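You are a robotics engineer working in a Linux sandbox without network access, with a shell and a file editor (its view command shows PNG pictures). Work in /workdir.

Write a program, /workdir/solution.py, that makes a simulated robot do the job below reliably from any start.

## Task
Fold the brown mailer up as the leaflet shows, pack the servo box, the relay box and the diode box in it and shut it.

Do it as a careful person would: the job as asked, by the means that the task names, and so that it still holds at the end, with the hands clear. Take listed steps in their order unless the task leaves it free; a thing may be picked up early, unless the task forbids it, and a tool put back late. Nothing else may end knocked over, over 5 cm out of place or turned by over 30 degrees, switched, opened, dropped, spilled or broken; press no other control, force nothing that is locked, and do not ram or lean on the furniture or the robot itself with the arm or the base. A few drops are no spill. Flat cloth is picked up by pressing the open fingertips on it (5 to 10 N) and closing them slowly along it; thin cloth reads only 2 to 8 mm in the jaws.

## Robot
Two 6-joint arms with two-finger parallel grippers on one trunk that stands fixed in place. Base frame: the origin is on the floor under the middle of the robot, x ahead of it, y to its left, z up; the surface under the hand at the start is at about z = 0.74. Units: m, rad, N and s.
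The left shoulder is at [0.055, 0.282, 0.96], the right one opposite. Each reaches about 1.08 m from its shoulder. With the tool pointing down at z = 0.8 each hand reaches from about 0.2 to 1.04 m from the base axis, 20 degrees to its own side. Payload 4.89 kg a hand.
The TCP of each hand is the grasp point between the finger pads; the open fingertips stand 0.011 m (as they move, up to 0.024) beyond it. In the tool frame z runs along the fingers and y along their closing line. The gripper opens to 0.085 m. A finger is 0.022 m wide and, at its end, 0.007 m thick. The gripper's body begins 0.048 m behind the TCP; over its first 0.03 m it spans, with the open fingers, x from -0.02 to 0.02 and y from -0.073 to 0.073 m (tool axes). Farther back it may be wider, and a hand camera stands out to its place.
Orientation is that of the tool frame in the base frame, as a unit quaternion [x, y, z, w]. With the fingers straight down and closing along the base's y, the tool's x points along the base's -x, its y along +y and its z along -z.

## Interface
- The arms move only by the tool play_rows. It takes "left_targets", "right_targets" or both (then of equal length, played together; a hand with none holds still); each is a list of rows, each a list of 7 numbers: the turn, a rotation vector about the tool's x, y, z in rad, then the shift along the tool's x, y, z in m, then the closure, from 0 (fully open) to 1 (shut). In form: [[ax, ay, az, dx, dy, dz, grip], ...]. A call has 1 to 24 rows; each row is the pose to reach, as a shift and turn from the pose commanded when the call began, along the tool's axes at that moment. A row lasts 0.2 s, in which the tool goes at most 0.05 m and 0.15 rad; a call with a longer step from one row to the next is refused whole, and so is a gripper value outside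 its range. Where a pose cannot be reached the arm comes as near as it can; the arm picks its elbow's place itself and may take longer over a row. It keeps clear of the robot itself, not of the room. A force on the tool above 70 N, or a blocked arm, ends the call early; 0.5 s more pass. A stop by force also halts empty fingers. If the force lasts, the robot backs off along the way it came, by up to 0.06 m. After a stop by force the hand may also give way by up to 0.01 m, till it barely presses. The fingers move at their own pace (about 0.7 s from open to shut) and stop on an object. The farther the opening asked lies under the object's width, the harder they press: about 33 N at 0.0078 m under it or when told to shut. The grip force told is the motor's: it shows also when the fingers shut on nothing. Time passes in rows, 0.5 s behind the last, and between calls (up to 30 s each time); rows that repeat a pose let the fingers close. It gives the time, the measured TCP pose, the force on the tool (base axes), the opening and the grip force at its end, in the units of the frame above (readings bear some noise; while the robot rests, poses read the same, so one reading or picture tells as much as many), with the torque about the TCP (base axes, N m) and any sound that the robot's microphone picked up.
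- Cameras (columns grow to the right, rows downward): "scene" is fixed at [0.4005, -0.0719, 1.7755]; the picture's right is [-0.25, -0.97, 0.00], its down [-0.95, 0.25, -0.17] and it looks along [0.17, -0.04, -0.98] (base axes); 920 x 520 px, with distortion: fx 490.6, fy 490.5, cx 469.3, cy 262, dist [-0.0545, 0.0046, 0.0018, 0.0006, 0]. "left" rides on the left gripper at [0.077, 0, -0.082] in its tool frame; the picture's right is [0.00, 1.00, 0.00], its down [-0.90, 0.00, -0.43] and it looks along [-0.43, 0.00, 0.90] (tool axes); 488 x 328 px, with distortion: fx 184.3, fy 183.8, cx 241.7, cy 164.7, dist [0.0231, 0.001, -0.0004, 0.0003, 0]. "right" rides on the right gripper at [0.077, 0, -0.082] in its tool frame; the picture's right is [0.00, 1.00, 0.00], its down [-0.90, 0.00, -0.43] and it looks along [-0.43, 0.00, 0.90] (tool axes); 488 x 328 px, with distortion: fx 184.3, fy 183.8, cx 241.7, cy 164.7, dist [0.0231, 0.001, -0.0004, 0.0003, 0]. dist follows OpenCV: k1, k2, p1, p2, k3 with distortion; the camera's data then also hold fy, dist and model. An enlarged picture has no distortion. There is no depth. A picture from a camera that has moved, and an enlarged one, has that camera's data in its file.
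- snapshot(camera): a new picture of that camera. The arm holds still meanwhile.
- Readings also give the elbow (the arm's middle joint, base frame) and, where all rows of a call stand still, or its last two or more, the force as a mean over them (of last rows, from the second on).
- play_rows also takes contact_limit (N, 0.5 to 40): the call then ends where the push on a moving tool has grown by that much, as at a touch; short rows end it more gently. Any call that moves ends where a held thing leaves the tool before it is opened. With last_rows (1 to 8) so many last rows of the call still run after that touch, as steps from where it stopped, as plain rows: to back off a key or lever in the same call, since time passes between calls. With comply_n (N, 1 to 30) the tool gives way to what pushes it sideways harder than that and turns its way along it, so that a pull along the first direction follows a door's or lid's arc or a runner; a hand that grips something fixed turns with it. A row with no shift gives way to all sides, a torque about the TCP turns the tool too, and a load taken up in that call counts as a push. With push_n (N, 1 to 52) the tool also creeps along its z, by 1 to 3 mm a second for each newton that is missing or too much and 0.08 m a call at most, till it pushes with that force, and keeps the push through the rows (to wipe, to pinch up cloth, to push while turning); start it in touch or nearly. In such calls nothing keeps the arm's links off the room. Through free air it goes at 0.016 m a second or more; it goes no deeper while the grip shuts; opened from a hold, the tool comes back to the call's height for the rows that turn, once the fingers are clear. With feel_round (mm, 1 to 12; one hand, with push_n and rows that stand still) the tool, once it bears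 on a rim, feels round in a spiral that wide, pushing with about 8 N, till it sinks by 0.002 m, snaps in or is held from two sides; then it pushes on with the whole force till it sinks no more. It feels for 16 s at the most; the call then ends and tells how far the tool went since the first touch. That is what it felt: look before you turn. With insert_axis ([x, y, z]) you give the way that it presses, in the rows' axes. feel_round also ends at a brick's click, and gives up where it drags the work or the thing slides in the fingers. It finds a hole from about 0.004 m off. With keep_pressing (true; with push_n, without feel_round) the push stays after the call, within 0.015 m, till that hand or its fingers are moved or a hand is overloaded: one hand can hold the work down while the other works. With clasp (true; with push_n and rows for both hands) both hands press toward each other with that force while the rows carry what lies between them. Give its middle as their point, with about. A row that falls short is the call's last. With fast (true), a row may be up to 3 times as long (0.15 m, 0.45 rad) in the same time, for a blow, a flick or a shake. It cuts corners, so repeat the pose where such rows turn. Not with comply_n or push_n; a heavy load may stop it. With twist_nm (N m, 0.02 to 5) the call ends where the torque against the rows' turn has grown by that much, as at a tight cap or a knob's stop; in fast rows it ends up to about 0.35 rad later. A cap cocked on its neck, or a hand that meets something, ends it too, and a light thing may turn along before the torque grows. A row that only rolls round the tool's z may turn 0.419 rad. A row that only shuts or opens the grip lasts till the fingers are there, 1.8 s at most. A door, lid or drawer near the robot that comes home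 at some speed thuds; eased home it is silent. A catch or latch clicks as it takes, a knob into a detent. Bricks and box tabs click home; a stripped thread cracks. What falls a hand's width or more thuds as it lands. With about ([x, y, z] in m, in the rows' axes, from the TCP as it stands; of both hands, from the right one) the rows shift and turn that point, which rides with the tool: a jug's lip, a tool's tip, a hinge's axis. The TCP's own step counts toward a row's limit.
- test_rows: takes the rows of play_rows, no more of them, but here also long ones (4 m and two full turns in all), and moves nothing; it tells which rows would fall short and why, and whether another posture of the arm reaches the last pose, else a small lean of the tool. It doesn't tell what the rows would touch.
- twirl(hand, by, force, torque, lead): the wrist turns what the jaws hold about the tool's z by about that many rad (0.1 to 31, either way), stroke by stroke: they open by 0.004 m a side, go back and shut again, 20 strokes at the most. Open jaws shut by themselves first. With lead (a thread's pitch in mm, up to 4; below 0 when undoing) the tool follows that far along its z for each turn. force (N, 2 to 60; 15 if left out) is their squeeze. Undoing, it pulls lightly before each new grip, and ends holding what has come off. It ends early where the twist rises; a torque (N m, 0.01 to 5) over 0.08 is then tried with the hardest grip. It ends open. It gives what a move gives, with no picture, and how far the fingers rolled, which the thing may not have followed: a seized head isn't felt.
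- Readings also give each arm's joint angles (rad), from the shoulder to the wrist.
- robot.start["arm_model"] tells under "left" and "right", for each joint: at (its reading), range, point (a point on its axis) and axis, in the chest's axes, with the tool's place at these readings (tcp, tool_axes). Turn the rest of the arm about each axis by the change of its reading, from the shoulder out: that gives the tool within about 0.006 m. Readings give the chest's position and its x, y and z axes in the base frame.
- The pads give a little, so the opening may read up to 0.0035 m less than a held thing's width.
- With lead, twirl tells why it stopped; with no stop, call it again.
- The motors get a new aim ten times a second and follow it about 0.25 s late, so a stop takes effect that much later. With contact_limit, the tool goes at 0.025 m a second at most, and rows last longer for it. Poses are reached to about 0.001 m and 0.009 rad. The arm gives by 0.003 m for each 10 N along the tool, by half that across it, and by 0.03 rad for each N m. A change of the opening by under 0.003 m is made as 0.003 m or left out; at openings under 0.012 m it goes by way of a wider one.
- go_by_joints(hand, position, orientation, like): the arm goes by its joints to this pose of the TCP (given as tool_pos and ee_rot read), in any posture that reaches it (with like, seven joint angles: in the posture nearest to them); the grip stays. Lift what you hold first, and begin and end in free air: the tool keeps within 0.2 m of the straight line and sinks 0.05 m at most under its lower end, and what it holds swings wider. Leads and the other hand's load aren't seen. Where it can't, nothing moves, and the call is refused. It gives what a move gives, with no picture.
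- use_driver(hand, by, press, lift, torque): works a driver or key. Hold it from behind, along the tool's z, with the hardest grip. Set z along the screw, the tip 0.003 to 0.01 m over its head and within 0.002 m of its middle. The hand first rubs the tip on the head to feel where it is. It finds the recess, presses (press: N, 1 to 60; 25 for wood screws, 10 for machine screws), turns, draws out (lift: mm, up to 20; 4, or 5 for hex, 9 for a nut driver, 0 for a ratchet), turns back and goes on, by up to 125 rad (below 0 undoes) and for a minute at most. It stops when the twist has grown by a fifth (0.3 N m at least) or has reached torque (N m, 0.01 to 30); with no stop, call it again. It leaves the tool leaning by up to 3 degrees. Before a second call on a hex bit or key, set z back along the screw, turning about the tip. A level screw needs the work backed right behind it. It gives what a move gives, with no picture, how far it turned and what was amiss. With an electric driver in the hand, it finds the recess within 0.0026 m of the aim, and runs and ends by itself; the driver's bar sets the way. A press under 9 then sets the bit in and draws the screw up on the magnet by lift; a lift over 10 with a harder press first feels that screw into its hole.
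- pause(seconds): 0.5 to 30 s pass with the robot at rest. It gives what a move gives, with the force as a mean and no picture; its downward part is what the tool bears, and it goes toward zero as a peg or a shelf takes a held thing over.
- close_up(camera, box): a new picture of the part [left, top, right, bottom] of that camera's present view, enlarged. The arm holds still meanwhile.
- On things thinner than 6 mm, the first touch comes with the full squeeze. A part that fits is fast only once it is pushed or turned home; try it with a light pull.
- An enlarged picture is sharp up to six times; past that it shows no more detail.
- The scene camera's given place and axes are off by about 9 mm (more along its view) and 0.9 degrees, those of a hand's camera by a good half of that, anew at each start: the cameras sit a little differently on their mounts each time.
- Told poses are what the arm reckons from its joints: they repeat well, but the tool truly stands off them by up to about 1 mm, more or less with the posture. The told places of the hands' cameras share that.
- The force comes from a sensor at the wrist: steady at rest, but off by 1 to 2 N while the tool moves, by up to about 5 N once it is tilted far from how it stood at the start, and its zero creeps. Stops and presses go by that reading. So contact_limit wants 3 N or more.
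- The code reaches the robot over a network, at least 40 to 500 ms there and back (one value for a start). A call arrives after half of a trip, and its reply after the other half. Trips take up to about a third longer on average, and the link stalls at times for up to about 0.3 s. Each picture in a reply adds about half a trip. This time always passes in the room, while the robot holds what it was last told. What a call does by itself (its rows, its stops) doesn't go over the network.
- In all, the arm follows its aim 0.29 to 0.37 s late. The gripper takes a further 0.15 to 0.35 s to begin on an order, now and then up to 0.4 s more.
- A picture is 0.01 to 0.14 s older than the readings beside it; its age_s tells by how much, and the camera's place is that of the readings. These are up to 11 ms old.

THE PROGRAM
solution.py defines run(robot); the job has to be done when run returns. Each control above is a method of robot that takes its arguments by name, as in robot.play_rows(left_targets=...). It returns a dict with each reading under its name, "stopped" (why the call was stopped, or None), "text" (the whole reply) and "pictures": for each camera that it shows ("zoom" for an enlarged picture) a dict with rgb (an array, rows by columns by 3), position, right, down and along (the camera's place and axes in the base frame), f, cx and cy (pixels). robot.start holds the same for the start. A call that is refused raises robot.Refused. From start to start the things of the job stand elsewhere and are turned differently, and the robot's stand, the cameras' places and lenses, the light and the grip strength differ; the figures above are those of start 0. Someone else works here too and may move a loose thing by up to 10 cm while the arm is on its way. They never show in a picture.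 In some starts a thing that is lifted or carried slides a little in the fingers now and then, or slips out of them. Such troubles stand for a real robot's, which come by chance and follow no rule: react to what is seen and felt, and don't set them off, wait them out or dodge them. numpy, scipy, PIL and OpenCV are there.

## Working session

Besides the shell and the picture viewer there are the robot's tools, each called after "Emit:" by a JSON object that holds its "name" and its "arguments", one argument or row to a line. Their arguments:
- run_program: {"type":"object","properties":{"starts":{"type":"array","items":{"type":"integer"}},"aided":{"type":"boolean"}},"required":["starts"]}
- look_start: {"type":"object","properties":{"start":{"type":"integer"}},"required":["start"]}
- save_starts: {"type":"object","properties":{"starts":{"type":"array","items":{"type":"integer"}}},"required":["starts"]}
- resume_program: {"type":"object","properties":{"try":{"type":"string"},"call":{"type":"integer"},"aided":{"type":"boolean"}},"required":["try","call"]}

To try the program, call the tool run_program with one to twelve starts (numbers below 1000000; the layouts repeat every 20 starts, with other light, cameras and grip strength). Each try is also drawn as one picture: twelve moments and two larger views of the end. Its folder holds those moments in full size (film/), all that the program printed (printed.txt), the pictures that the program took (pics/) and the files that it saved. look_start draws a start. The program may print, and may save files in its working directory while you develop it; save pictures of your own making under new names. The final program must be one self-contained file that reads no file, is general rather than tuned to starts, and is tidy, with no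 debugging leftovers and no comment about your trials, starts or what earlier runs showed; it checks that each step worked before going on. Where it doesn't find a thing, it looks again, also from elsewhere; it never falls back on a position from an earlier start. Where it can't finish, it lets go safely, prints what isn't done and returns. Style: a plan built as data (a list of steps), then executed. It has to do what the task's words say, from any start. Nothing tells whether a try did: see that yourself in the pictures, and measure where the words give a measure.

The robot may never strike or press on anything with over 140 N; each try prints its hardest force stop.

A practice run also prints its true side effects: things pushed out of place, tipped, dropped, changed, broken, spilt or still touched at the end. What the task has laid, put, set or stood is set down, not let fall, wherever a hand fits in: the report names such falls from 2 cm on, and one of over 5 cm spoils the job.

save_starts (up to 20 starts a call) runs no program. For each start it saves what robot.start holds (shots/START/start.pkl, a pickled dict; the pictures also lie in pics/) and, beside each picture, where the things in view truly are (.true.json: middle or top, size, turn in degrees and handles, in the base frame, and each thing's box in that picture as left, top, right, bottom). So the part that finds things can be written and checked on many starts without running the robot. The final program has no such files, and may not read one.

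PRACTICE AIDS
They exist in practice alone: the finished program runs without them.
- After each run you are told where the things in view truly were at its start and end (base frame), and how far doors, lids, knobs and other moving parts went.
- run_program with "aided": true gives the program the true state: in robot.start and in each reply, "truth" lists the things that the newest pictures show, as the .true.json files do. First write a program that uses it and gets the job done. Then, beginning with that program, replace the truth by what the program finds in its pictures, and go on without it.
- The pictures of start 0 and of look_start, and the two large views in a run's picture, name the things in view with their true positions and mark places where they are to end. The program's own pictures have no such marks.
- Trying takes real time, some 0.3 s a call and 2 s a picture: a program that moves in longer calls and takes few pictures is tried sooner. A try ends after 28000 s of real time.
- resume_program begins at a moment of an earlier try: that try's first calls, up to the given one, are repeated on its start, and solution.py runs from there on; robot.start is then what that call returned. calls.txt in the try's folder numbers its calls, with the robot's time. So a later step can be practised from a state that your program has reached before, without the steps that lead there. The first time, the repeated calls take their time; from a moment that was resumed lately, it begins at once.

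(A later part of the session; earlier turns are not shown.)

```bash
cd /workdir && cat src/d_job.py src/f_plan.py
```

```text
# ---------------------------------------------------------------- the job

CAMERAS = ('scene', *HANDS)
Hold = namedtuple('Hold', 'tip lean camera opening force')
HOLDS = {     # for the right hand, just above the card; mirrored for the left
    'floor': Hold((-15, 25, 12), (35, 15), (0, -1), 0, 25),
    'back wall': Hold((5, 82, 11.5), (35, 10), (0, -1), 0, 20),
    'side flap': Hold((145, 0, 11.3), (30, 0), (1, 0), OPEN, 25),
    'side wall': Hold((91.5, -18, 65), (32, 0), (1, 0), 44, 30),
}


class Job:
    """The robot, and what is known of the table, the mailer and the boxes."""

    def __init__(self, robot):
        self.robot, self.arms = robot, Arms(robot)
        pictures = robot.start['pictures']
        self.cameras = {name: Camera(name, colour_cast(pictures[name]['rgb']), np.zeros(6)) for name in CAMERAS}
        self.overview = View(self.cameras['scene'], pictures['scene'])
        self.state = self.room = self.work_place = None
        self.boxes, self.holds = {}, {}
        self.tabs_home = dict.fromkeys(HANDS, 0)

    @property
    def axes(self):
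        return turn(Z, self.state['yaw'])

    @property
    def origin(self):
        return vec(self.state['x'], self.state['y'], TABLE)

    def at(self, tip, axes, opening=0.0):
        """The pose with the fingertips at this place, given in the mailer's frame."""
        return Pose.of_tip(self.origin + self.axes @ tip, self.axes @ axes, opening)

    def touching(self, point, side, axes, opening=0.0):
        """The pose in which the fingertips touch `point` from `side`."""
        toward = np.clip(side @ axes[:, :2] / 0.2, -1, 1)
        return self.at(point + axes[:, :2] @ (toward * (PAD_WIDTH / 2, PAD_THICKNESS + opening / 2)), axes, opening)

    def tip(self, hand):
        return (self.arms.measured[hand].tip - self.origin) @ self.axes

    def force(self, hand):
        return self.arms.force[hand] @ self.axes

    def point(self, panel, x, y):
        """Where this point of the flat blank is now, in the mailer's frame."""
        axes, shift = placements(self.state)[panel]
        return (axes @ vec(x, y, CARD / 2) + shift - self.origin) @ self.axes

    def go(self, hand, path, **options):
        return self.arms.move({hand: path}, **options)

    def back_out(self, hand, height=60):
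        self.go(hand, [self.arms.aim[hand].raised(height)], free=True)

    def stand_by(self, hand):
        """Bring the hand to where its camera sees the mailer between the open fingers."""
        s = SIDE[hand]
        self.go(hand, [self.at((165 * s, -50, 170), leaning(20 * s, 0, (s, -1)), OPEN)], free=True)

    def is_holding(self, hand, where):
        """Whether the hand still presses where it did: a loaded fingertip creeps, and the mailer may be moved."""
        name, seat = self.holds.get(hand, (None, None))
        return (name == where and self.force(hand)[2] > HOLDS[where].force / 2
                and (abs(self.tip(hand) - seat) < (5, 5, 1.3)).all())

    def hold(self, hand, where):
        """Press the mailer down with this hand."""
        hold, mirror = HOLDS[where], vec(SIDE[hand], 1, 1)
        self.release(hand)
        axes = leaning(*hold.lean * mirror[:2], hold.camera * mirror[:2])
        self.go(hand, [self.at((hold.tip + lift) * mirror, axes, hold.opening)
                       for lift in (vec(25, 0, 60), vec(0, 0, 0))], free=True)
        self.go(hand, [self.arms.aim[hand]] * 4, push_n=hold.force, keep_pressing=True,
                insert_axis=(-Z @ self.arms.aim[hand].axes).tolist())
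        self.holds[hand] = where, self.tip(hand)
        if self.force(hand)[2] < hold.force / 2 or abs(self.tip(hand)[2] - hold.tip[2] + 5) > 7:
            self.release(hand)
            raise Trouble(f'the {hand} hand did not find the {where}')

    def release(self, hand):
        if self.holds.pop(hand, None):
            self.back_out(hand)

    def view(self, camera):
        return View(self.cameras[camera], self.robot.snapshot(camera=camera)['pictures'][camera])

    def scene_detail(self):
        """The scene camera's view of the mailer and the table round it, enlarged."""
        pixels = self.overview.project(np.vstack(outlines(self.state)))
        corners = np.clip([pixels.min(0) - 50, pixels.max(0) + 50], 0, self.overview.card.shape[::-1])
        reply = self.robot.close_up(camera='scene', box=[int(v) for v in corners.flat])
        return View(self.cameras['scene'], reply['pictures']['zoom'])

    def views(self):
        return [self.view(camera) for camera in CAMERAS]

    def room_at(self, points):
        """How far the free table reaches round each point."""
        cells = (np.asarray(points)[..., :2] - GRID[0, 0, :2]) / CELL
        return ndimage.map_coordinates(self.room, np.moveaxis(cells, -1, 0), order=1)

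    def look(self, expected=()):
        """Find the mailer's state anew; `expected` gives the angles that some creases should now have."""
        views = [self.scene_detail(), *map(self.view, HANDS)]
        for view in views:     # the wooden floor has the card's colour
            pixels = np.indices(view.card.shape)[::-1].transpose(1, 2, 0)
            view.card = np.minimum(view.card, self.room_at(view.on_plane(pixels, TABLE)) > 0)
        self.state = track(views, self.state, dict(expected))


# ---------------------------------------------------------------- making room

LOOKOUTS = ((400, 300, 1050), (600, 250, 1050), (400, 500, 1100))
WORK_YAW = -90
BLANK_MIDDLE = vec(0, 55, 0)
EAR_EDGE = vec(134.5, 78, 0)


def look_out(job, place=LOOKOUTS[0]):
    """Raise both hands over the table and take a picture with each camera."""
    paths = {}
    for hand, aim in job.arms.aim.items():
        paths[hand] = [aim.raised(max(TABLE + 130 - aim.tcp[2], 0)), Pose(place * vec(1, -SIDE[hand], 1), DOWN, OPEN)]
    job.arms.move(paths, free=True)
    return job.views()


def find_blank(job):
    for place in LOOKOUTS:
        views = look_out(job, place)
        state, fit = search_blank(views)
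        if fit > 0.55:
            job.state, edges = fit_edges(views[1:], state, {'x': 20, 'y': 20, 'yaw': 5})
            if edges > 100:
                return views
    raise Trouble('the flat mailer is not to be seen')


def find_box(job, name, views):
    """Note where the box lies; the hands' cameras count before the scene's."""
    found = [(box.fit - 0.1 * (view.camera.name == 'scene'), box) for view in views
             for box in find_boxes(view, name, job.origin[:2], 700)]
    if found:
        job.boxes[name] = max(found)[1]
    return bool(found)


def survey(job):
    """Find the things, and choose where to fold: lid away from the robot, with free table all round."""
    views = find_blank(job)
    missing = [name for name in BOX_COLOURS if not find_box(job, name, views)]
    for place in LOOKOUTS[1:]:
        if missing:
            more = look_out(job, place)
            missing = [name for name in missing if not find_box(job, name, more)]
    if missing:
        raise Trouble(f'the {missing[0]} is not to be seen')
    job.room = ndimage.distance_transform_edt(free_table(views, job.state, job.boxes.values())) * CELL
    outline = edge_points(flat_blank(0, 0, WORK_YAW))[::4, 0, :2]
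    job.work_place = max((vec(x, y) for x in range(380, 560, 5) for y in range(-140, 80, 10)),
                         key=lambda place: min(job.room_at(outline + place).min(), 45)
                         - 0.15 * np.linalg.norm((place - (450, 0)) * (1, 0.5)))


def at_work_place(job):
    return bool(np.linalg.norm(job.origin[:2] - job.work_place) < 20 and abs(wrap(job.state['yaw'] - WORK_YAW)) < 5)


def move_blank(job):
    """Clasp the flat blank by its back ears and carry it toward the work place, just clear of the table."""
    askew = wrap(job.state['yaw'] - WORK_YAW)
    facing = 1 if abs(askew) < 88 else -1
    swing = (0 if facing > 0 else 80 * np.sign(askew)) - askew
    start = job.origin + job.axes @ BLANK_MIDDLE
    goal = vec(*job.work_place, TABLE) + turn(Z, WORK_YAW) @ BLANK_MIDDLE
    level = dict.fromkeys(HANDS, 0)

    def steer(stations, **options):
        """Each station gives the fingers' gap to the ears, their height, the blank's middle and its swing."""
        paths = {hand: [] for hand in HANDS}
        for hand, (gap, height, middle, angle) in product(HANDS, stations):
            s, axes = facing * SIDE[hand], turn(Z, job.state['yaw'] + angle)
            arm = (EAR_EDGE + (PAD_THICKNESS + gap, 0, height + level[hand])) * (s, 1, 1) - BLANK_MIDDLE
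            paths[hand].append(Pose.of_tip(middle + axes @ arm, axes @ leaning(-3 * s, 0, (0, -facing))))
        job.arms.move(paths, **options)

    steer([(7, 120, start, 0), (7, 6, start, 0)], free=True)
    steer([(7, -1, start, 0)], step=3)
    level.update({hand: job.tip(hand)[2] for hand in HANDS})
    if max(level.values()) > 2:
        raise Trouble('a finger came down on the card')
    steer([(5, 0, start, 0), (-3.5, 0, start, 0), (-3.5, 5, start, 0)], step=5)
    steer([(-3.5, 5, goal, 0)] + [(-3.5, 5, goal, angle) for angle in np.linspace(0, swing, 2 + int(abs(swing) / 8))],
          step=18)
    steer([(-3.5, 1, goal, swing), (8, 3, goal, swing)], step=5)
    steer([(8, 80, goal, swing)], free=True)


def calibrate(job):
    """Learn how the cameras sit on their mounts, from several views of the flat blank."""
    views, axes, middle = [], turn(Z, WORK_YAW), job.origin + job.axes @ BLANK_MIDDLE
    middle[0] = np.clip(middle[0], 460, 580)
    for tip, lean, camera in (((150, -15, 220), 10, (0, -1)), ((140, 15, 120), 20, (1, 0)),
                              ((165, -105, 170), 20, (1, -1))):
        job.arms.move({hand: [Pose.of_tip(middle + axes @ (tip * vec(s, 1, 1)),
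                                          axes @ leaning(lean * s, 0, camera * vec(s, 1)), OPEN)]
                       for hand, s in SIDE.items()}, free=True)
        views += [job.view(hand) for hand in HANDS]
    views.append(job.view('scene'))
    job.state, edges = fit_edges(views, job.state, {'x': 20, 'y': 20, 'yaw': 5}, CAMERAS)
    if edges < 500:
        raise Trouble('the mailer does not match its pictures')


# ---------------------------------------------------------------- handling the boxes

ARM_BASES = {'left': vec(60, 420), 'right': vec(60, -420)}
REACH = 340, 885
GRIP_HEIGHT = 8
Slot = namedtuple('Slot', 'x y grip_offset')
SLOTS = {'servo box': Slot(-47, 13.5, 0), 'relay box': Slot(47, 13.5, 0), 'diode box': Slot(0, -6, 24)}


def within_reach(hand, pose):
    """The pose, drawn in or pushed out to where the arm gets to."""
    out = vec(*pose.tcp[:2] - ARM_BASES[hand], 0)
    return pose.shifted(unit(out) * np.clip(np.linalg.norm(out), REACH[0] - 30, REACH[1] + 20) - out)


def grip_pose(box, offset=0):
    """Across the box's width, `offset` from its middle toward the hand's camera."""
    axes = turn(Z, wrap(box.yaw - 90, 180)) @ DOWN
    return Pose.of_tip(vec(box.x, box.y, TABLE + GRIP_HEIGHT) + axes[:, 0] * offset, axes, box.size[0])


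def hover(job, name, height):
    """Look at the box from `height` above its top, and from farther off if it isn't there; returns the hand used."""
    box = job.boxes[name]
    place = vec(box.x, box.y)
    distance = {hand: np.linalg.norm(place - ARM_BASES[hand]) for hand in HANDS}
    hand = 'right' if job.holds or distance['right'] < max(REACH[1], distance['left']) else 'left'
    aside = Pose(vec(380, 520 * SIDE[hand], 1050), DOWN, OPEN)
    if not job.holds and np.linalg.norm(job.arms.aim[OTHER[hand]].tcp - aside.tcp) > 20:
        job.go(OTHER[hand], [job.arms.aim[OTHER[hand]].raised(50), aside], free=True)
    job.go(hand, [grip_pose(box).raised(box.size[2] + height).opened(OPEN)], free=True)
    if see_box(job, hand, name):
        return hand
    for shift in ((-40, 0), (-100, -80), (-100, 80)):
        lookout = within_reach(hand, Pose(vec(*place + shift, TABLE + 270), DOWN, OPEN))
        job.go(hand, [job.arms.aim[hand].raised(50), lookout], free=True)
        if find_box(job, name, [job.view('scene'), job.view(hand)]):
            return hand
    raise Trouble(f'the {name} is not to be seen')


def see_box(job, hand, name):
    found = find_boxes(job.view(hand), name, job.boxes[name][:2], 200)
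    if found:
        job.boxes[name] = max(found, key=lambda box: box.fit)
    return bool(found)


def pick_up(job, name, offset=0):
    """Close in on the box, looking on the way, and grip it; returns the hand and the pose of its grip."""
    near = False
    for _ in range(8):
        expected = job.boxes[name]
        hand = hover(job, name, 20 if near else 90)
        box = job.boxes[name]
        shift = np.hypot(box.x - expected.x, box.y - expected.y)
        if near and shift < 8:
            break
        near = shift < 40
    else:
        raise Trouble(f'the {name} keeps moving')
    width = box.size[0]
    grip = grip_pose(box, offset).opened(width + 24)
    job.go(hand, [grip.raised(box.size[2])])
    if job.go(hand, [grip], contact_limit=10):
        raise Trouble(f'the fingers came down on the {name}')
    grip = grip.opened(width - 8)
    job.go(hand, [grip])
    if abs(job.arms.measured[hand].opening - width) > 5:
        raise Trouble(f'the fingers missed the {name}')
    return hand, grip


def carry(job, hand, name, path):
    """Carry the box along the path and set it down gently at its end."""
    end, box = path[-1], job.boxes[name]
    try:
        job.go(hand, [*path[:-1], end.raised(10)], step=30, carrying=True)
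        if job.arms.measured[hand].opening < end.opening + 2:
            raise Trouble(f'the {name} slipped out of the fingers')
        job.go(hand, [end.raised(-1.5)], carrying=True, contact_limit=6)
    finally:
        x, y, _ = job.arms.measured[hand].tcp
        job.boxes[name] = box._replace(x=x, y=y, yaw=90)
    job.go(hand, [job.arms.aim[hand].opened(box.size[0] + 7)])


def clearance(job, name, places):
    """How clear each place is of the mailer, where it lies and where it will be folded, and of the other boxes."""
    places = np.atleast_2d(places)
    near = [cdist(places, edge_points(job.state)[::3, 0, :2]).min(1) - 75, job.work_place[1] - 340 - places[:, 1]]
    near += [cdist(places, [box[:2]])[:, 0] - 95 for other, box in job.boxes.items() if other != name]
    return np.min(near, 0)


def set_aside(job, name):
    """Set the box down on free table to the right of the work place, or as near to there as the hand reaches."""
    hand, grip = pick_up(job, name)
    places = GRID[::2, ::2, :2].reshape(-1, 2)
    reach = cdist(places, [ARM_BASES[hand], ARM_BASES['right']])
    places = places[(reach.min(1) > REACH[0]) & (reach.max(1) < REACH[1])]
    merit = (5 * np.minimum(job.room_at(places), 60) + 5 * np.minimum(clearance(job, name, places), 15)
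             - np.linalg.norm(places - job.work_place - (20, -380), axis=1))
    end = Pose(vec(*places[merit.argmax()], grip.tcp[2]), DOWN, grip.opening)
    way = [within_reach(hand, grip.toward(end, part).raised(32)) for part in np.linspace(0, 1, 5)]
    carry(job, hand, name, [*way, end])
    job.back_out(hand)


def is_aside(job, name):
    hover(job, name, 90)
    return bool(clearance(job, name, job.boxes[name][:2]) > -20)


def pack(job, name):
    """Set the box down in the tray, then nudge it to its side: the hand is too wide to get there."""
    slot, hand, axes = SLOTS[name], 'right', leaning()
    _, grip = pick_up(job, name, slot.grip_offset)
    width, _, height = job.boxes[name].size
    entry, y = np.clip(slot.x, -19, 26), slot.y - slot.grip_offset

    def over(x, y, z):
        return job.at((x, y, z + GRIP_HEIGHT), axes, width).opened(grip.opening)

    above, ahead = WALL_TOP + 12, min(y, 0)
    carry(job, hand, name, [grip.raised(32), over(190, ahead, 32), over(150, ahead, above), over(entry, ahead, above),
                            over(entry, y, 30), over(entry, y, CARD)])
    job.back_out(hand, height + 5)
    if slot.x:
        s, reach, low = np.sign(slot.x), width / 2 + 14.5, CARD + height - 10
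        start, end = entry - s * (reach + 4), slot.x - s * reach
        job.go(hand, [job.at((start, y, low + 20), axes)] * 3, step=15)
        job.go(hand, [job.at((start, y, low), axes)], contact_limit=8)
        job.go(hand, [job.at((end, y, low), axes), job.at((end - 3 * s, y, low), axes)], step=8)
    job.go(hand, [job.at((0, -15, 60), axes, job.arms.aim[hand].opening), job.at((0, -15, 100), axes, 40)], free=True)


def is_packed(job, name):
    job.go('right', [job.at((10, -15, 120), leaning(), OPEN)], free=True)
    inside = [box for box in find_boxes(job.view('right'), name, job.origin[:2], 90)
              if (abs((vec(box.x, box.y, TABLE) - job.origin) @ job.axes) < (62, 35, 1)).all()]
    job.stand_by('right')
    return bool(inside)


# ---------------------------------------------------------------- the plan

Step = namedtuple('Step', 'words action check tries', defaults=[None, 4])
LOOSE_EAR = -90, -27, 180


def held(hand, where, action):
    """The action, done while the other hand holds the mailer down."""
    def held_action(job):
        for _ in range(4):
            if job.is_holding(OTHER[hand], where):
                return action(job)
            job.hold(OTHER[hand], where)
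            job.release(hand)
            job.stand_by(hand)
            job.look()
        raise Trouble('the mailer does not stay under the hand')
    return held_action


def fold(words, action, hand, hold, angles, **details):
    """A step after which each crease named in `angles` has to rest between its least and most angle."""
    def check(job):
        job.stand_by(hand)
        job.look({crease: usual for crease, (_, usual, _) in angles.items()})
        return all(least <= job.state[crease] <= most for crease, (least, _, most) in angles.items())
    return Step(words, held(hand, hold, partial(action, hand=hand, **details)), check)


def side_wall(hand, hold):
    """Only the clicks tell a latched side wall from one that rests beside its slots."""
    step = fold(f'roll the {hand} side wall in', roll_side_wall, hand, hold,
                {f'{hand} outer wall': (75, 90, 105), f'{hand} wall top': (0, 80, 180),
                 f'{hand} inner wall': (0, 100, 180)})
    return step._replace(check=lambda job: step.check(job) and job.tabs_home[hand] >= 2, tries=6)


def blank_is_placed(job):
    find_blank(job)
    return at_work_place(job)


def clear_hands(job):
    for hand in HANDS:
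        job.release(hand)
        job.stand_by(hand)


PLAN = [
    Step('find the mailer', find_blank),
    Step('calibrate the cameras', calibrate),
    Step('find the boxes and a place to work', survey),
    *(Step(f'set the {name} aside', partial(set_aside, name=name), partial(is_aside, name=name), 5)
      for name in ('relay box', 'diode box', 'servo box')),
    Step('find the mailer again', find_blank),
    Step('move the mailer to the work place', move_blank, blank_is_placed, 6),
    Step('calibrate the cameras at the work place', calibrate),
    fold('raise the front wall', raise_front_wall, 'right', 'floor', {'front wall': (45, 60, 100)}),
    fold('break the back crease', break_back_crease, 'right', 'back wall',
         {'back wall': (8, 18, 100), 'front wall': (45, 60, 100)}),
    fold('raise the back wall', swing_back_wall, 'right', 'side flap', {'back wall': (50, 63, 100)}),
    fold('set the back wall upright', overfold_back_wall, 'right', 'side flap',
         {'back wall': (80, 89, 105), 'left back ear': LOOSE_EAR, 'right back ear': LOOSE_EAR}),
    fold('set the front wall upright', overfold_front_wall, 'right', 'side flap',
         {'front wall': (80, 89, 105), 'left front ear': LOOSE_EAR, 'right front ear': LOOSE_EAR}),
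    *(fold(f'fold the {hand} {wall} ear in', fold_ear, hand, 'side flap',
           {f'{hand} {wall} ear': (65, 86, 125), f'{wall} wall': (0, 81, 125)}, wall=wall)
      for hand in ('right', 'left') for wall in ('back', 'front')),
    fold('square the front and back walls', square_walls, 'left', 'side flap',
         {'front wall': (82, 88, 100), 'back wall': (82, 88, 100)}),
    side_wall('left', 'side flap'),
    side_wall('right', 'side wall'),
    fold('crease the tuck flap', break_tuck_flap, 'right', 'side wall',
         {'lid': (-40, -23, -10), 'tuck flap': (35, 52, 90)}),
    *(Step(f'pack the {name}', held('right', 'side wall', partial(pack, name=name)), partial(is_packed, name=name), 5)
      for name in SLOTS),
    *(fold(f'fold the {hand} wing in', fold_wing, hand, 'side wall', {f'{hand} wing': (81, 92, 125)})
      for hand in ('right', 'left')),
    fold('shut the lid', shut_lid, 'left', 'side wall', {'lid': (85, 90, 100), 'tuck flap': (70, 89, 125)}),
    Step('take the hands away', clear_hands),
]


def let_go(job, hand):
    """Set down a box that the hand holds, open the fingers and lift them clear."""
    job.holds.pop(hand, None)
    with suppress(Trouble, job.robot.Refused):
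        aim, opening = job.arms.aim[hand], job.arms.measured[hand].opening
        if opening > max(aim.opening + 4, 15):
            job.go(hand, [within_reach(hand, aim).raised(TABLE + 2 - aim.tip[2])], contact_limit=6)
        job.go(hand, [job.arms.aim[hand].opened(min(opening + 10, OPEN))])
        job.back_out(hand, max(TABLE + 130 - job.arms.aim[hand].tip[2], 20))


def succeeds(job, step, part):
    """Run a step's action or check; after trouble, free the hands that don't hold the mailer down."""
    try:
        return part(job) is not False
    except (Trouble, job.robot.Refused) as trouble:
        print(f'Trouble in "{step.words}": {trouble}')
        for hand in HANDS:
            if hand not in job.holds:
                let_go(job, hand)
        return False


def carry_out(job, step):
    for _ in range(step.tries):
        done = succeeds(job, step, step.action)
        if succeeds(job, step, step.check) if step.check else done:
            return True
    return False


def run(robot):
    job = Job(robot)
    for index, step in enumerate(PLAN):
        if not carry_out(job, step):
            for hand in HANDS:
                let_go(job, hand)
            print('Not done:', '; '.join(step.words for step in PLAN[index:]))
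            return
    print('The mailer is folded, packed and shut.')
```

```bash
cd /workdir && cat dev/shim.py; cat dev/sec.py; python3 dev/sec.py 052_start28 "roll the left side wall" s | head -60; sed -n '/^def raise_side_flap/,/^def up_lid/p' src_bak_0830/e_folds.py
```

```text
# ================================================================ development shim
import pickle, time, base64, traceback
np.set_printoptions(precision=1, suppress=True, linewidth=200)
SHORT = {n: ''.join(w[0] for w in n.split()).upper() for n in STATE[3:]}
SHORT.update({'lid': 'LID', 'left wing': 'LLW', 'right wing': 'RLW'})
LOG = open('log.txt', 'w')
def log(*a): print(*a, file=LOG, flush=True)

class Spy:
    def __init__(s, robot, n=0):
        s.r, s.n, s.start, s.Refused, s.truth, s.t, s.shots = robot, n, robot.start, robot.Refused, {}, robot.start['t'], []
        s.seen = {}; s.job = None
    def __getattr__(s, name):
        def call(**k):
            s.n += 1
            rep = getattr(s.r, name)(**k); s.t = rep.get('t', s.t)
            tr = rep.get('truth')
            if name in ('snapshot', 'close_up'):
                tr = (tr.get('things', tr) if isinstance(tr, dict) else tr) or []
                for t in tr:
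                    n = t['name'].replace('brown mailer ', '').replace('lid wing', 'wing'); s.truth[n] = t; s.seen[n] = s.n
            else:
                extra = [l for l in rep['text'].split('\n') if l.strip() and not l.startswith(('left_', 'right_', 't:', 'chest', 'left joints allow', 'right joints allow', 'stops so far'))]
                j = s.job; hs = [h for h in HANDS if h + '_targets' in k]
                if j is not None and j.state is not None:
                    def d(h):
                        p = Pose(np.array(rep[h + '_tool_pos']) * 1000, Rotation.from_quat(rep[h + '_ee_rot']).as_matrix(), rep[h + '_gripper_width'] * 1000)
                        return f"{h[0]}{'*' if h in hs else ''} {(p.tip - j.origin) @ j.axes} w{p.opening:.1f} F{np.array(rep[h + '_ft_force']) @ j.axes}"
                    log('    ', s.n, f'{s.t:.0f}', *[d(h) for h in (hs + [h for h in HANDS if h not in hs])], str(extra)[:170] if extra and not rep.get('stopped') else '')
                if rep.get('stopped'): log('   STOP', s.n, rep['stopped'][:(170 if '70 N' in rep['stopped'] else 60)])
            return rep
        return call

def true_state(spy, old):
    T = spy.truth; fresh = {n for n, k in spy.seen.items() if k > spy.n - 3}
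    if 'brown mailer' not in fresh: return None
    m = T['brown mailer']; src = [(0, 0)]; dst = [m['centre'][:2]]
    for n, p in {'front wall': (0, -54), 'back wall': (0, 54), 'left outer wall': (-88, 0), 'right outer wall': (88, 0), 'lid': (0, 112), 'tuck flap': (0, 216.6), 'left inner wall': (-153.3, 0), 'right inner wall': (153.3, 0), 'left wall top': (-146.4, 0), 'right wall top': (146.4, 0)}.items():
        if n in fresh and T[n]['pivot'][2] < .743: src.append(p); dst.append(T[n]['pivot'][:2])
    src = np.array(src, float); dst = np.array(dst) * 1000; a = src - src.mean(0); b = dst - dst.mean(0)
    yaw = np.degrees(np.arctan2((a[:, 0] * b[:, 1] - a[:, 1] * b[:, 0]).sum(), (a * b).sum()))
    yaw = m['yaw'] + np.clip(wrap(yaw - m['yaw']), -.5, .5) if len(src) > 1 else m['yaw']
    c = dst.mean(0) - turn(Z, yaw)[:2, :2] @ src.mean(0)
    st = {**old, 'x': c[0], 'y': c[1], 'yaw': yaw}; known = {n for n in STATE[3:] if n in fresh}
    st.update({n: float(T[n]['now']) for n in known})
    for n in fresh:
        if n.endswith(' ear'):
            w = n.split()[1] + ' wall'
            if w not in known:
                p = (np.array(T[n]['pivot']) * 1000 - (*c, TABLE)) @ turn(Z, yaw); st[w] = np.degrees(np.arctan2(p[2] - 1.4, (-p[1] if 'front' in w else p[1]) - 54))
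    for h in HANDS:
        n = h + ' wall top'
        if n in fresh and h + ' outer wall' not in known:
            p = (np.array(T[n]['pivot']) * 1000 - (*c, TABLE)) @ turn(Z, yaw); st[h + ' outer wall'] = np.degrees(np.arctan2(p[2] - 1.4, abs(p[0]) - 88)); known.add(h + ' outer wall')
        n = h + ' inner wall'
        if n in fresh and T[n]['pivot'][2] < .76:
            for k in (' outer wall', ' wall top'):
                if h + k not in known: st[h + k] = 0.; known.add(h + k)
    return st, known, m['tilt']

def show(st, known=None):
    return f"({st['x']:.1f},{st['y']:.1f},{st['yaw']:.1f}) " + ' '.join(f"{SHORT[n]}{'' if known is None or n in known else '?'}={st[n]:.0f}" for n in STATE[3:] if abs(st[n]) >= 2.5)

DATA = {'looks': [], 'steps': []}
def save(): pickle.dump(DATA, open('data.pkl', 'wb'))
def compare(job, tag, before=None, creases=(), count=3):
    spy = job.robot; got = true_state(spy, getattr(job, 'true', job.state))
    rec = dict(tag=tag, call=spy.n, count=count, before=before, creases=creases, seen=dict(job.state), mounts={k: c.mount.copy() for k, c in job.cameras.items()}, truth=got, boxes={n: spy.truth.get(n) for n in BOX_COLOURS})
    DATA['looks'].append(rec)
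    if got is None: log('  LOOK', spy.n, tag, 'seen', show(job.state)); return
    st, known, tilt = got; job.true = st
    err = {n: job.state[n] - st[n] for n in STATE}
    log('  LOOK', spy.n, tag, show(st, known), f'tilt {tilt}' if tilt else '', f"| err {err['x']:.1f},{err['y']:.1f},{wrap(err['yaw']):.1f}", *[f'{SHORT[n]}{err[n]:+.0f}' for n in STATE[3:] if n in known and abs(err[n]) > 4])
    if OPT.get('truth') and tag == 'look':
        st.update({n: v for n, v in dict(creases).items() if n not in known and (n.split()[-1] not in ('wall', 'top') or n.split()[0] not in HANDS or job.tabs_home[n.split()[0]])}); job.state = dict(st)

_look = Job.look
def look(job, creases=(), *a, **k):
    before = dict(job.state); t0 = time.process_time()
    try: return _look(job, creases, *a, **k)
    finally: compare(job, 'look', before, creases)
Job.look = look
_find = find_blank
def find_blank(job):
    v = _find(job); compare(job, 'blank'); return v
PLAN = [s._replace(action=find_blank) if s.action is _find else s for s in PLAN]
_see = see_box
def see_box(job, hand, name, *a, **k):
    r = _see(job, hand, name, *a, **k); t = job.robot.truth.get(name); b = job.boxes[name]
    DATA['looks'].append(dict(tag='box', call=job.robot.n, name=name, hand=hand, truth=t, box=tuple(b), found=bool(r), mounts={k: c.mount.copy() for k, c in job.cameras.items()}))
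    log('  BOX', job.robot.n, name, bool(r), np.array(b[:3]), b.size, f'{b.fit:.2f}', *(['err', vec(b.x - t['centre'][0] * 1000, b.y - t['centre'][1] * 1000, wrap(b.yaw - t['yaw'], 180)), 'tilt', t['tilt']] if t else []))
    return r

def run(robot):
    res = pickle.loads(base64.b64decode(OPT['resume'])) if 'resume' in OPT else None
    if res: robot.start['pictures'] = {c: {**res['scene'], 'rgb': np.full((520, 920, 3), 99, np.uint8)} for c in CAMERAS}
    spy = Spy(robot, res['call'] if res else 0); job = Job(spy); spy.job = job; first = 0; tries = []
    if res:
        first = [s.words for s in PLAN].index(res['words']); job.__dict__.update(res['job']); job.arms.aim = {h: Pose(*p) for h, p in res['aim'].items()}
        job.boxes = {n: Box(*b) for n, b in job.boxes.items()}; job.cameras = {n: Camera(*b) for n, b in job.cameras.items()}; job.overview.camera = job.cameras['scene']
        if job.room is not None: job.room = job.room.astype(float)
    try:
        for index, step in list(enumerate(PLAN))[first:]:
            d = {k: v for k, v in job.__dict__.items() if k not in ('robot', 'arms', 'overview')}; d['boxes'] = {n: tuple(b) for n, b in job.boxes.items()}; d['cameras'] = {n: tuple(b) for n, b in job.cameras.items()}
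            if job.room is not None: d['room'] = np.minimum(job.room, 255).astype(np.uint8)
            DATA['steps'].append(pickle.dumps(dict(words=step.words, call=spy.n, job=d, aim={h: tuple(p) for h, p in job.arms.aim.items()})))
            if step.words == OPT.get('until'): break
            log(f'STEP {index} call {spy.n} t {spy.t:.0f} {step.words}'); count = [0]
            def action(job, step=step): count[0] += 1; log(' TRY', count[0]); step.action(job)
            ok = carry_out(job, step._replace(action=action))
            if step.action is calibrate: compare(job, 'calibrated', count=7); log('  mounts', {k: (c.mount * (1000, 1000, 1000, 1, 1, 1)).round(1) for k, c in job.cameras.items()})
            if step.action is survey: log('  work place', job.work_place)
            if count[0] > 1: tries.append(f'{step.words} x{count[0]}')
            save()
            if not ok:
                print('FAILED', index, step.words, 'call', spy.n); log('FAILED', step.words); [let_go(job, h) for h in HANDS]; break
        else: print('ALL DONE')
    except SystemExit: pass
    except Exception: print(traceback.format_exc()[-600:]); log(traceback.format_exc())
    save(); print('; '.join(tries), f't {spy.t:.0f}'); log('END', spy.n, spy.t)
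    if hasattr(job, 'true'): print(show(job.true))
import sys,re
# sec.py run words [width]
t=open(f'/workdir/runs/{sys.argv[1]}/log.txt').read()
for p in re.split(r'(?m)^(?=STEP)',t):
    if sys.argv[2] in p.split('\n')[0]:
        for l in p.splitlines():
            l=re.sub(r' +',' ',l).replace('[ ','[').replace(' ]',']')
            if len(sys.argv)>3:
                h=re.search(r"\['.*",l); l=re.sub(r'(F\[[^\]]*\]) [lr] .*',r'\1',l)+(h[0] if h and 'F[' in l else '')
            print(l[:175])
STEP 19 call 205 t 364 roll the left side wall in
 TRY 1
 206 370 l* [-232.7 0.3 5.6] w50.0 F[-0. 0.6 0.5]
 207 372 l* [-230.9 -0.1 0.4] w50.0 F[-0.8 -0.5 1.]
 208 373 l* [-230.8 -0.1 0.3] w50.0 F[-0.8 -0.9 5.1]
 209 374 l* [-223.2 0.3 0.5] w50.5 F[-10.9 -0.8 3.5]
 210 378 l* [-218.9 0.4 25.7] w50.0 F[-5.6 -0.2 0.4]
 211 381 l* [-219.3 0.6 17.1] w50.0 F[-7.4 -0. 1.2]
 212 386 l* [-90.8 -5.7 104.9] w0.0 F[-0.7 1. 0.1]
 213 390 l* [-48.5 -5. 66.2] w0.0 F[-0.5 0.6 0.5]
 214 392 l* [-71.4 -5.7 65.6] w45.1 F[0.1 0.4 -0.1]
 215 396 l* [-76.2 -5.7 28.1] w38.1 F[-0.3 0.3 0.6]
 216 398 l* [-85.3 -5.4 26.2] w19.2 F[-0.4 0.3 0.1]
 217 399 l* [-86.7 -5.5 25.] w15.1 F[-0.3 0.3 -0.4]
 218 400 l* [-84.5 -5.7 22.3] w10.0 F[-1.5 0.6 0.1]
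 219 402 l* [-84.5 -5.6 13.3] w10.0 F[-0.9 0.1 0.2]
 220 403 l* [-85.9 -5.7 24.] w31.3 F[-0.9 0.3 0.5]
 221 405 l* [-85.5 -6.4 99.6] w31.3 F[-0.1 0.1 -0.2]
 222 407 l* [-164.9 -49.3 170.6] w85.3 F[0.8 0.7 0.2]
 LOOK 225 look (459.0,11.1,-90.0) FW=90 BW=90 LFE=88 LBE?=-32 RFE=86 RBE=86 | err -1.7,-0.5,0.1 LOW+5 LWT+10
 TRY 2
 226 415 l* [-231.9 -0.7 5.3] w49.7 F[-0.1 0.2 0.]
 227 416 l* [-231.5 -0.1 0.4] w49.7 F[-0.7 -0.7 2.2]
 228 418 l* [-221.3 -0. 0.4] w50.0 F[-1.8 0.5 2.7]
 229 419 l* [-220.8 -0. 0.4] w50.0 F[-10.7 -1.3 3.5]
 230 422 l* [-214.6 0.4 24.6] w49.7 F[-0.4 0.1 -0.8]
 231 425 l* [-215.2 -0. 16.2] w49.7 F[-1.5 -0.6 0.1]
 232 431 l* [-98.1 -6. 105.3] w0.0 F[-0.6 0.5 -0.1]
 233 434 l* [-49.3 -5.8 66.2] w0.0 F[-0.2 0.2 0.3]
 234 437 l* [-71.8 -6.1 66.2] w45.1 F[0.1 -0. -0.1]
 235 440 l* [-76.5 -5.9 28.7] w38.3 F[-0.2 0.3 0.]
 236 442 l* [-86.3 -6. 26.6] w18.9 F[-0.3 0.2 0.1]
 237 444 l* [-87.3 -6.2 25.1] w14.9 F[-0.5 0.3 0.1]
 238 445 l* [-85. -6.1 22.7] w10.0 F[-0.4 0. 0.1]
 239 447 l* [-85.1 -6.3 13.4] w10.0 F[-1.3 -0.4 0.6]
 240 448 l* [-85.9 -6.1 24.1] w31.3 F[-0.4 -0.3 -0.7]
 241 450 l* [-86.2 -6.5 99.9] w30.8 F[-0.1 0.1 -0.2]
 242 452 l* [-164.9 -49.8 170.5] w85.3 F[1.7 0.9 -0.2]
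 LOOK 245 look (459.0,10.8,-90.0) FW=90 BW=90 LFE=88 LBE?=-32 RFE=86 RBE=86 | err -1.7,-0.4,0.2 LOW+5 LWT+11
 TRY 3
 246 461 l* [-232.1 -0.4 5.8] w49.7 F[0. 0. 0.]
 247 463 l* [-231.6 0.8 0.3] w49.7 F[-0.2 0.8 2.]
 248 464 l* [-221.2 0.3 0.5] w50.0 F[-1.8 -0.5 2.8]
 249 465 l* [-220.9 0.2 0.6] w50.0 F[-10.4 -0.7 3.7]
 250 469 l* [-215. 0.3 24.5] w49.7 F[-0.7 -0.1 -0.8]
 251 472 l* [-215. 0.7 15.4] w50.0 F[-0.9 0.8 -0.1]
 252 476 l* [-126.4 -5.9 97.2] w0.0 F[-0.3 0.1 0.2]
 STOP 252 stopped in row 20 (left hand): the held thing left the tool;
 253 481 l* [-48.8 -6. 66.6] w0.0 F[-0.4 0.7 0.]
 254 483 l* [-72.3 -5.9 66.2] w44.8 F[0.5 0.4 0.3]
 255 487 l* [-77. -5.9 28.5] w37.5 F[-0.4 0.1 0.4]
 256 489 l* [-86.3 -5.8 26.6] w19.2 F[-0.6 0. -0.3]
 257 490 l* [-87.7 -6. 25.5] w15.1 F[-0.5 0.1 0.2]
 258 491 l* [-84.9 -6.4 23.1] w10.5 F[-0.7 0.3 0.1]
 259 493 l* [-84.9 -5.9 13.7] w10.5 F[-1. 0.5 0.2]
 260 494 l* [-86.1 -6.5 24.1] w31.6 F[-0.5 0.3 -0.5]
 261 496 l* [-86.4 -5.9 100.] w31.6 F[0.1 0.4 -0.2]
 262 498 l* [-164.7 -50.8 170.4] w85.3 F[1.2 0.9 -0.2]
 LOOK 265 look (459.0,10.8,-90.0) FW=90 BW=90 LFE=88 LBE?=-32 RFE=86 RBE=86 | err -1.4,-0.2,0.1 LWT-45 LIW+77
 TRY 4
def raise_side_flap(job, hand):
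    """Carry the side flap up by its edge and roll it over the ears.

    The very corner of a fingertip soon slips off the edge, so a first small lift makes room for a lower hold.
    """
    s = SIDE[hand]
    outward, hinge, upright = X * s, vec(88 * s, SIDE_GRIP_Y, CARD / 2), leaning(-4 * s, 0, (s, 0))

    def at(angle, radius, below=0):
        return job.touching(swung(hinge, outward, angle, radius) - Z * below, outward, upright)

    def sweep(angles):
        return [at(angle, np.interp(angle, (5, 20, 65), (119, 117.5, 116)), np.interp(angle, (40, 65), (5, 0)))
                for angle in angles]

    def behind(x, z, roll=0):
        return job.at((s * x, SIDE_GRIP_Y, z), leaning(0, -8, (s * cos(roll), -sin(roll))))

    if job.point(f'{hand} inner wall', 209 * s, 0)[2] < 25:
        table = lift_by_edge(job, hand, hinge, outward, 122, upright, 5.5, ((0, 0), (8, 1), (20, 1)))
        job.go(hand, [at(14, 120), at(9, 123), at(7, 130), at(0, 130, -table - 0.5)], step=8)
        idle = job.force(hand)
        job.go(hand, [at(0, 119, -table - 0.5), *sweep(range(5, 26, 5))], step=6)
        if (job.force(hand) - idle) @ outward < 1:
            raise Trouble('the side flap slipped off the finger')
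    else:
        job.go(hand, [at(5, 135).raised(120), at(5, 135), *sweep((5, 15, 25))], step=25)
    job.go(hand, sweep(range(30, 66, 5)), step=8)
    job.go(hand, [behind(125, 108), behind(105, 108), behind(85, 105), behind(68, 94, 30), behind(56, 78, 70),
                  behind(49, 66, 90)], step=8)


def roll_side_wall(job, hand):
    """Roll the side flap in, and squeeze and press it until both its tabs click into the floor."""
    s = SIDE[hand]

    def astride(x, z, opening, lean=8):
        """The inner fingertip at (x, z), the outer one beyond the wall."""
        return job.at((s * (x + opening / 2 * cos(lean)), SIDE_GRIP_Y, z + opening / 2 * sin(lean)),
                      leaning(-lean * s, -8), opening)

    if job.point(f'{hand} inner wall', 209 * s, 0) @ X * s > 88:
        raise_side_flap(job, hand)
        job.go(hand, [astride(49, 66, 15, 0), astride(49, 66, 30, 0), astride(50, 66, 45, 0)], step=5)
    else:
        job.go(hand, [astride(50, 120, 45, 0), astride(50, 66, 45, 0)], free=True)
    job.go(hand, [astride(50, 45, 45, 0), astride(51, 30, 45, 0), astride(51, 30, 45, 0), astride(58, 27, 38, 4)],
           step=5)
    for x in (80, 81, 79, 82):
        heard = job.arms.clicks
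        job.go(hand, [astride(66, 26, 31), astride(73, 25, 24), astride(77, 25, 19), astride(77, 25, 19)], step=5)
        for height, opening in ((24, 15), (22, 10), (13, 10)):
            job.go(hand, [astride(x, height, opening)] * 2, step=5)
        job.go(hand, [astride(71, 22, 31)] * 4)
        job.tabs_home[hand] += job.arms.clicks - heard
        if job.tabs_home[hand] >= 2:
            break
    job.go(hand, [astride(71, 100, 31, 0)], free=True)


def up_lid(angle):
```

```bash
cd /workdir && for s in 28 29 31 33 34 36 38 39; do echo == $s; python3 dev/sec.py 052_start$s "roll the left side wall" s | sed -n '3,11p;/LOOK/{p;q}' | cut -c1-120; done; ls runs/052_start28 runs/052_start28/film
```

```text
== 28
 206 370 l* [-232.7 0.3 5.6] w50.0 F[-0. 0.6 0.5]
 207 372 l* [-230.9 -0.1 0.4] w50.0 F[-0.8 -0.5 1.]
 208 373 l* [-230.8 -0.1 0.3] w50.0 F[-0.8 -0.9 5.1]
 209 374 l* [-223.2 0.3 0.5] w50.5 F[-10.9 -0.8 3.5]
 210 378 l* [-218.9 0.4 25.7] w50.0 F[-5.6 -0.2 0.4]
 211 381 l* [-219.3 0.6 17.1] w50.0 F[-7.4 -0. 1.2]
 212 386 l* [-90.8 -5.7 104.9] w0.0 F[-0.7 1. 0.1]
 213 390 l* [-48.5 -5. 66.2] w0.0 F[-0.5 0.6 0.5]
 214 392 l* [-71.4 -5.7 65.6] w45.1 F[0.1 0.4 -0.1]
 LOOK 225 look (459.0,11.1,-90.0) FW=90 BW=90 LFE=88 LBE?=-32 RFE=86 RBE=86 | err -1.7,-0.5,0.1 LOW+5 LWT+10
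== 29
 215 360 l* [-232.6 0.1 6.6] w50.9 F[-0.1 0.2 -0.2]
 216 361 l* [-231.5 -0. 0.6] w50.9 F[-1.5 0.8 2.9]
 217 362 l* [-222.8 -0.1 0.6] w50.9 F[-8.2 -0.8 0.6]
 218 365 l* [-219.3 -0.5 25.4] w50.9 F[-5.6 -1.1 0.4]
 219 368 l* [-219.5 0.5 16.2] w50.4 F[-5.6 0.3 0.4]
 220 374 l* [-91.9 -5.7 104.9] w0.0 F[-0.4 -0.3 -0.3]
 221 377 l* [-49.1 -5.7 65.1] w0.0 F[-0.7 -0.6 0.1]
 222 379 l* [-72.3 -5.5 66.] w45.1 F[0. 0. -0.5]
 223 382 l* [-76.9 -5.7 28.1] w38.4 F[0.1 -0.2 0.]
 LOOK 233 look (459.0,-0.7,-89.3) FW=90 BW=88 LFE=86 LBE?=-24 RFE=85 RBE=85 | err -1.2,0.1,0.3 LWT+23
== 31
 203 379 l* [-232.5 -0.3 6.2] w50.1 F[-0.3 -0.3 0.4]
 204 381 l* [-231.4 0.3 0.6] w50.1 F[-0.7 -0.4 1.9]
 205 382 l* [-231.4 0.3 0.6] w50.1 F[-0.9 -0.3 6.3]
 206 383 l* [-223. 0.7 0.5] w50.1 F[-10.1 -0.1 1.7]
 207 387 l* [-219.3 0.3 25.5] w50.1 F[-6.3 -0.9 1.8]
 208 390 l* [-219.4 0.4 17.2] w50.1 F[-6.5 0.7 1.8]
 209 396 l* [-91.4 -5.1 104.8] w0.0 F[-0.5 -0.7 0.6]
 210 399 l* [-49.1 -5.3 65.3] w0.0 F[-0.8 -0.2 1.6]
 211 401 l* [-72.5 -5.3 66.4] w45.6 F[0.2 -0.5 0.9]
 LOOK 222 look (459.9,1.3,-89.5) FW=91 BW=89 LFE=88 LBE?=-23 RFE=86 RBE=86 | err -1.4,-0.7,0.3 LWT+35
== 33
 215 385 l* [-232.1 0.6 5.4] w50.0 F[0.4 0.2 0.7]
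 216 387 l* [-231.1 0. 0.6] w50.0 F[0.1 0.9 2.5]
 217 388 l* [-223.3 -0.8 0.4] w50.0 F[-9.8 -2.4 5.]
 218 392 l* [-219. -0.3 25.3] w50.0 F[-5.8 -1.1 1.2]
 219 394 l* [-219.2 -0.8 16.9] w50.0 F[-5.8 1.2 1.4]
 220 399 l* [-111.8 -6.7 103.6] w0.0 F[0.2 0.1 0.3]
 STOP 220 stopped in row 22 (left hand): the held thing left the tool;
 221 403 l* [-49.1 -6.5 65.8] w0.0 F[0.2 0.5 0.3]
 222 405 l* [-72.7 -6.7 66.5] w45.2 F[0.3 0.4 0.3]
 LOOK 233 look (457.0,-30.8,-90.0) FW=92 BW=90 LFE=87 LBE?=-32 LWT=43 RFE=86 RBE=86 | err -1.4,0.2,0.1 RFE-5
== 34
 214 405 l* [-231.6 -0.3 6.1] w50.3 F[-0.1 0.3 0.9]
 215 406 l* [-231.1 -0.2 0.4] w50.3 F[-1. -1.2 4.]
 216 408 l* [-223.4 -0.2 0.5] w50.3 F[-10.4 -0.4 1.4]
 217 412 l* [-219.3 -0.5 25.1] w50.3 F[-5.4 1. 0.5]
 218 414 l* [-219.3 -0.2 16.7] w50.7 F[-6.3 0.6 1.1]
 219 420 l* [-92.3 -5.9 105.6] w0.0 F[-1.2 -0.2 -1.4]
 220 424 l* [-48.7 -5.7 66.4] w0.0 F[-1. 0.5 -0.4]
 221 426 l* [-72.3 -5.6 67.] w45.2 F[-0.1 -0. -0.2]
 222 430 l* [-76.7 -5.7 28.9] w38.0 F[-0.8 -0.4 0.5]
 LOOK 232 look (458.0,0.3,-90.4) FW=92 BW=89 LFE=87 LBE?=-30 RFE=87 RBE=88 | err -0.0,-0.9,-0.2 LOW+11 LWT-5 LIW+4
== 36
 203 339 l* [-232.3 0. 6.6] w50.0 F[-0.3 0.8 0.9]
 204 340 l* [-231.4 0.1 0.4] w50.0 F[-1.6 0.3 4.7]
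 205 342 l* [-223.8 0.5 0.7] w50.4 F[-11. 0.9 4.6]
 206 345 l* [-219.6 -0.3 25.2] w50.4 F[-6.7 0.9 0.7]
 207 348 l* [-219.5 0.3 15.9] w50.4 F[-7.1 1.5 1.5]
 208 352 l* [-141.3 -1.9 90.6] w0.0 F[-0.8 0.5 0.3]
 STOP 208 stopped in row 17 (left hand): the held thing left the tool;
 209 357 l* [-49.2 -6.4 66.3] w0.0 F[-0.7 0.2 0.2]
 210 359 l* [-72.3 -6.2 66.5] w44.8 F[-0.5 0.4 0.2]
 LOOK 221 look (407.0,-92.2,-90.0) FW=91 BW=88 LFE=85 LBE?=-27 LWT=27 RFE=85 RBE=85 | err -0.1,-0.2,-0.0 LWT-5 LIW+4
== 38
 214 350 l* [-232.4 0.5 6.3] w50.1 F[0.8 -0.8 -0.6]
 215 351 l* [-232.3 -0.3 0.4] w50.1 F[-1. -0.3 3.1]
 216 352 l* [-222.6 -0.2 0.5] w50.1 F[-6.7 -0.4 0.2]
 217 355 l* [-219.4 -0.6 25.6] w50.1 F[-4.8 -0.6 -0.2]
 218 358 l* [-219.6 -0.1 16.5] w50.1 F[-4.8 -0.2 -0.5]
 219 362 l* [-139.1 -2.8 91.8] w0.0 F[0.5 -1.4 -0.5]
 STOP 219 stopped in row 17 (left hand): the held thing left the tool;
 220 367 l* [-49. -6. 65.8] w0.0 F[1.3 -0.4 -0.1]
 221 369 l* [-73. -6. 65.5] w45.6 F[1.2 -1.2 0.]
 LOOK 232 look (431.0,-0.9,-90.3) FW=92 BW=88 LFE=86 LBE?=-26 RFE=85 RBE=85 | err -0.5,-0.0,0.4 LOW+7 LWT+15
== 39
 205 366 l* [-232.7 0.3 5.7] w49.6 F[-0.4 -0.6 2.1]
 206 367 l* [-231.7 -0.7 0.4] w49.6 F[-0.7 -0.9 2.7]
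 207 368 l* [-231.7 -0.5 0.3] w50.0 F[-0.8 -1.4 6.7]
 208 370 l* [-223.7 -0.1 0.3] w50.0 F[-9.2 -0.3 5.5]
 209 373 l* [-219.5 -0.1 25.4] w49.6 F[-7.9 -2.5 2.]
 210 376 l* [-219.9 -0.1 16.3] w49.6 F[-7.6 -0. 2.1]
 211 382 l* [-92.3 -5.5 105.3] w0.0 F[-1.4 -0.9 1.5]
 212 385 l* [-49.5 -5.4 66.4] w0.0 F[-0.5 -2. 0.8]
 213 387 l* [-72.5 -5.3 66.4] w45.1 F[-0.9 -1.8 1.]
 LOOK 224 look (459.0,0.1,-90.0) FW=92 BW=90 LFE=89 LBE?=-31 RFE=87 RBE=86 | err -0.8,-0.9,-0.0 LWT+10 LIW+7
runs/052_start28:
calls.txt
data.pkl
film
film.png
log.txt
pics
printed.txt
solution.py

runs/052_start28/film:
00_0s.png
01_29s.png
02_57s.png
03_92s.png
04_108s.png
05_151s.png
06_195s.png
07_270s.png
08_342s.png
09_487s.png
10_575s.png
11_655s.png
```

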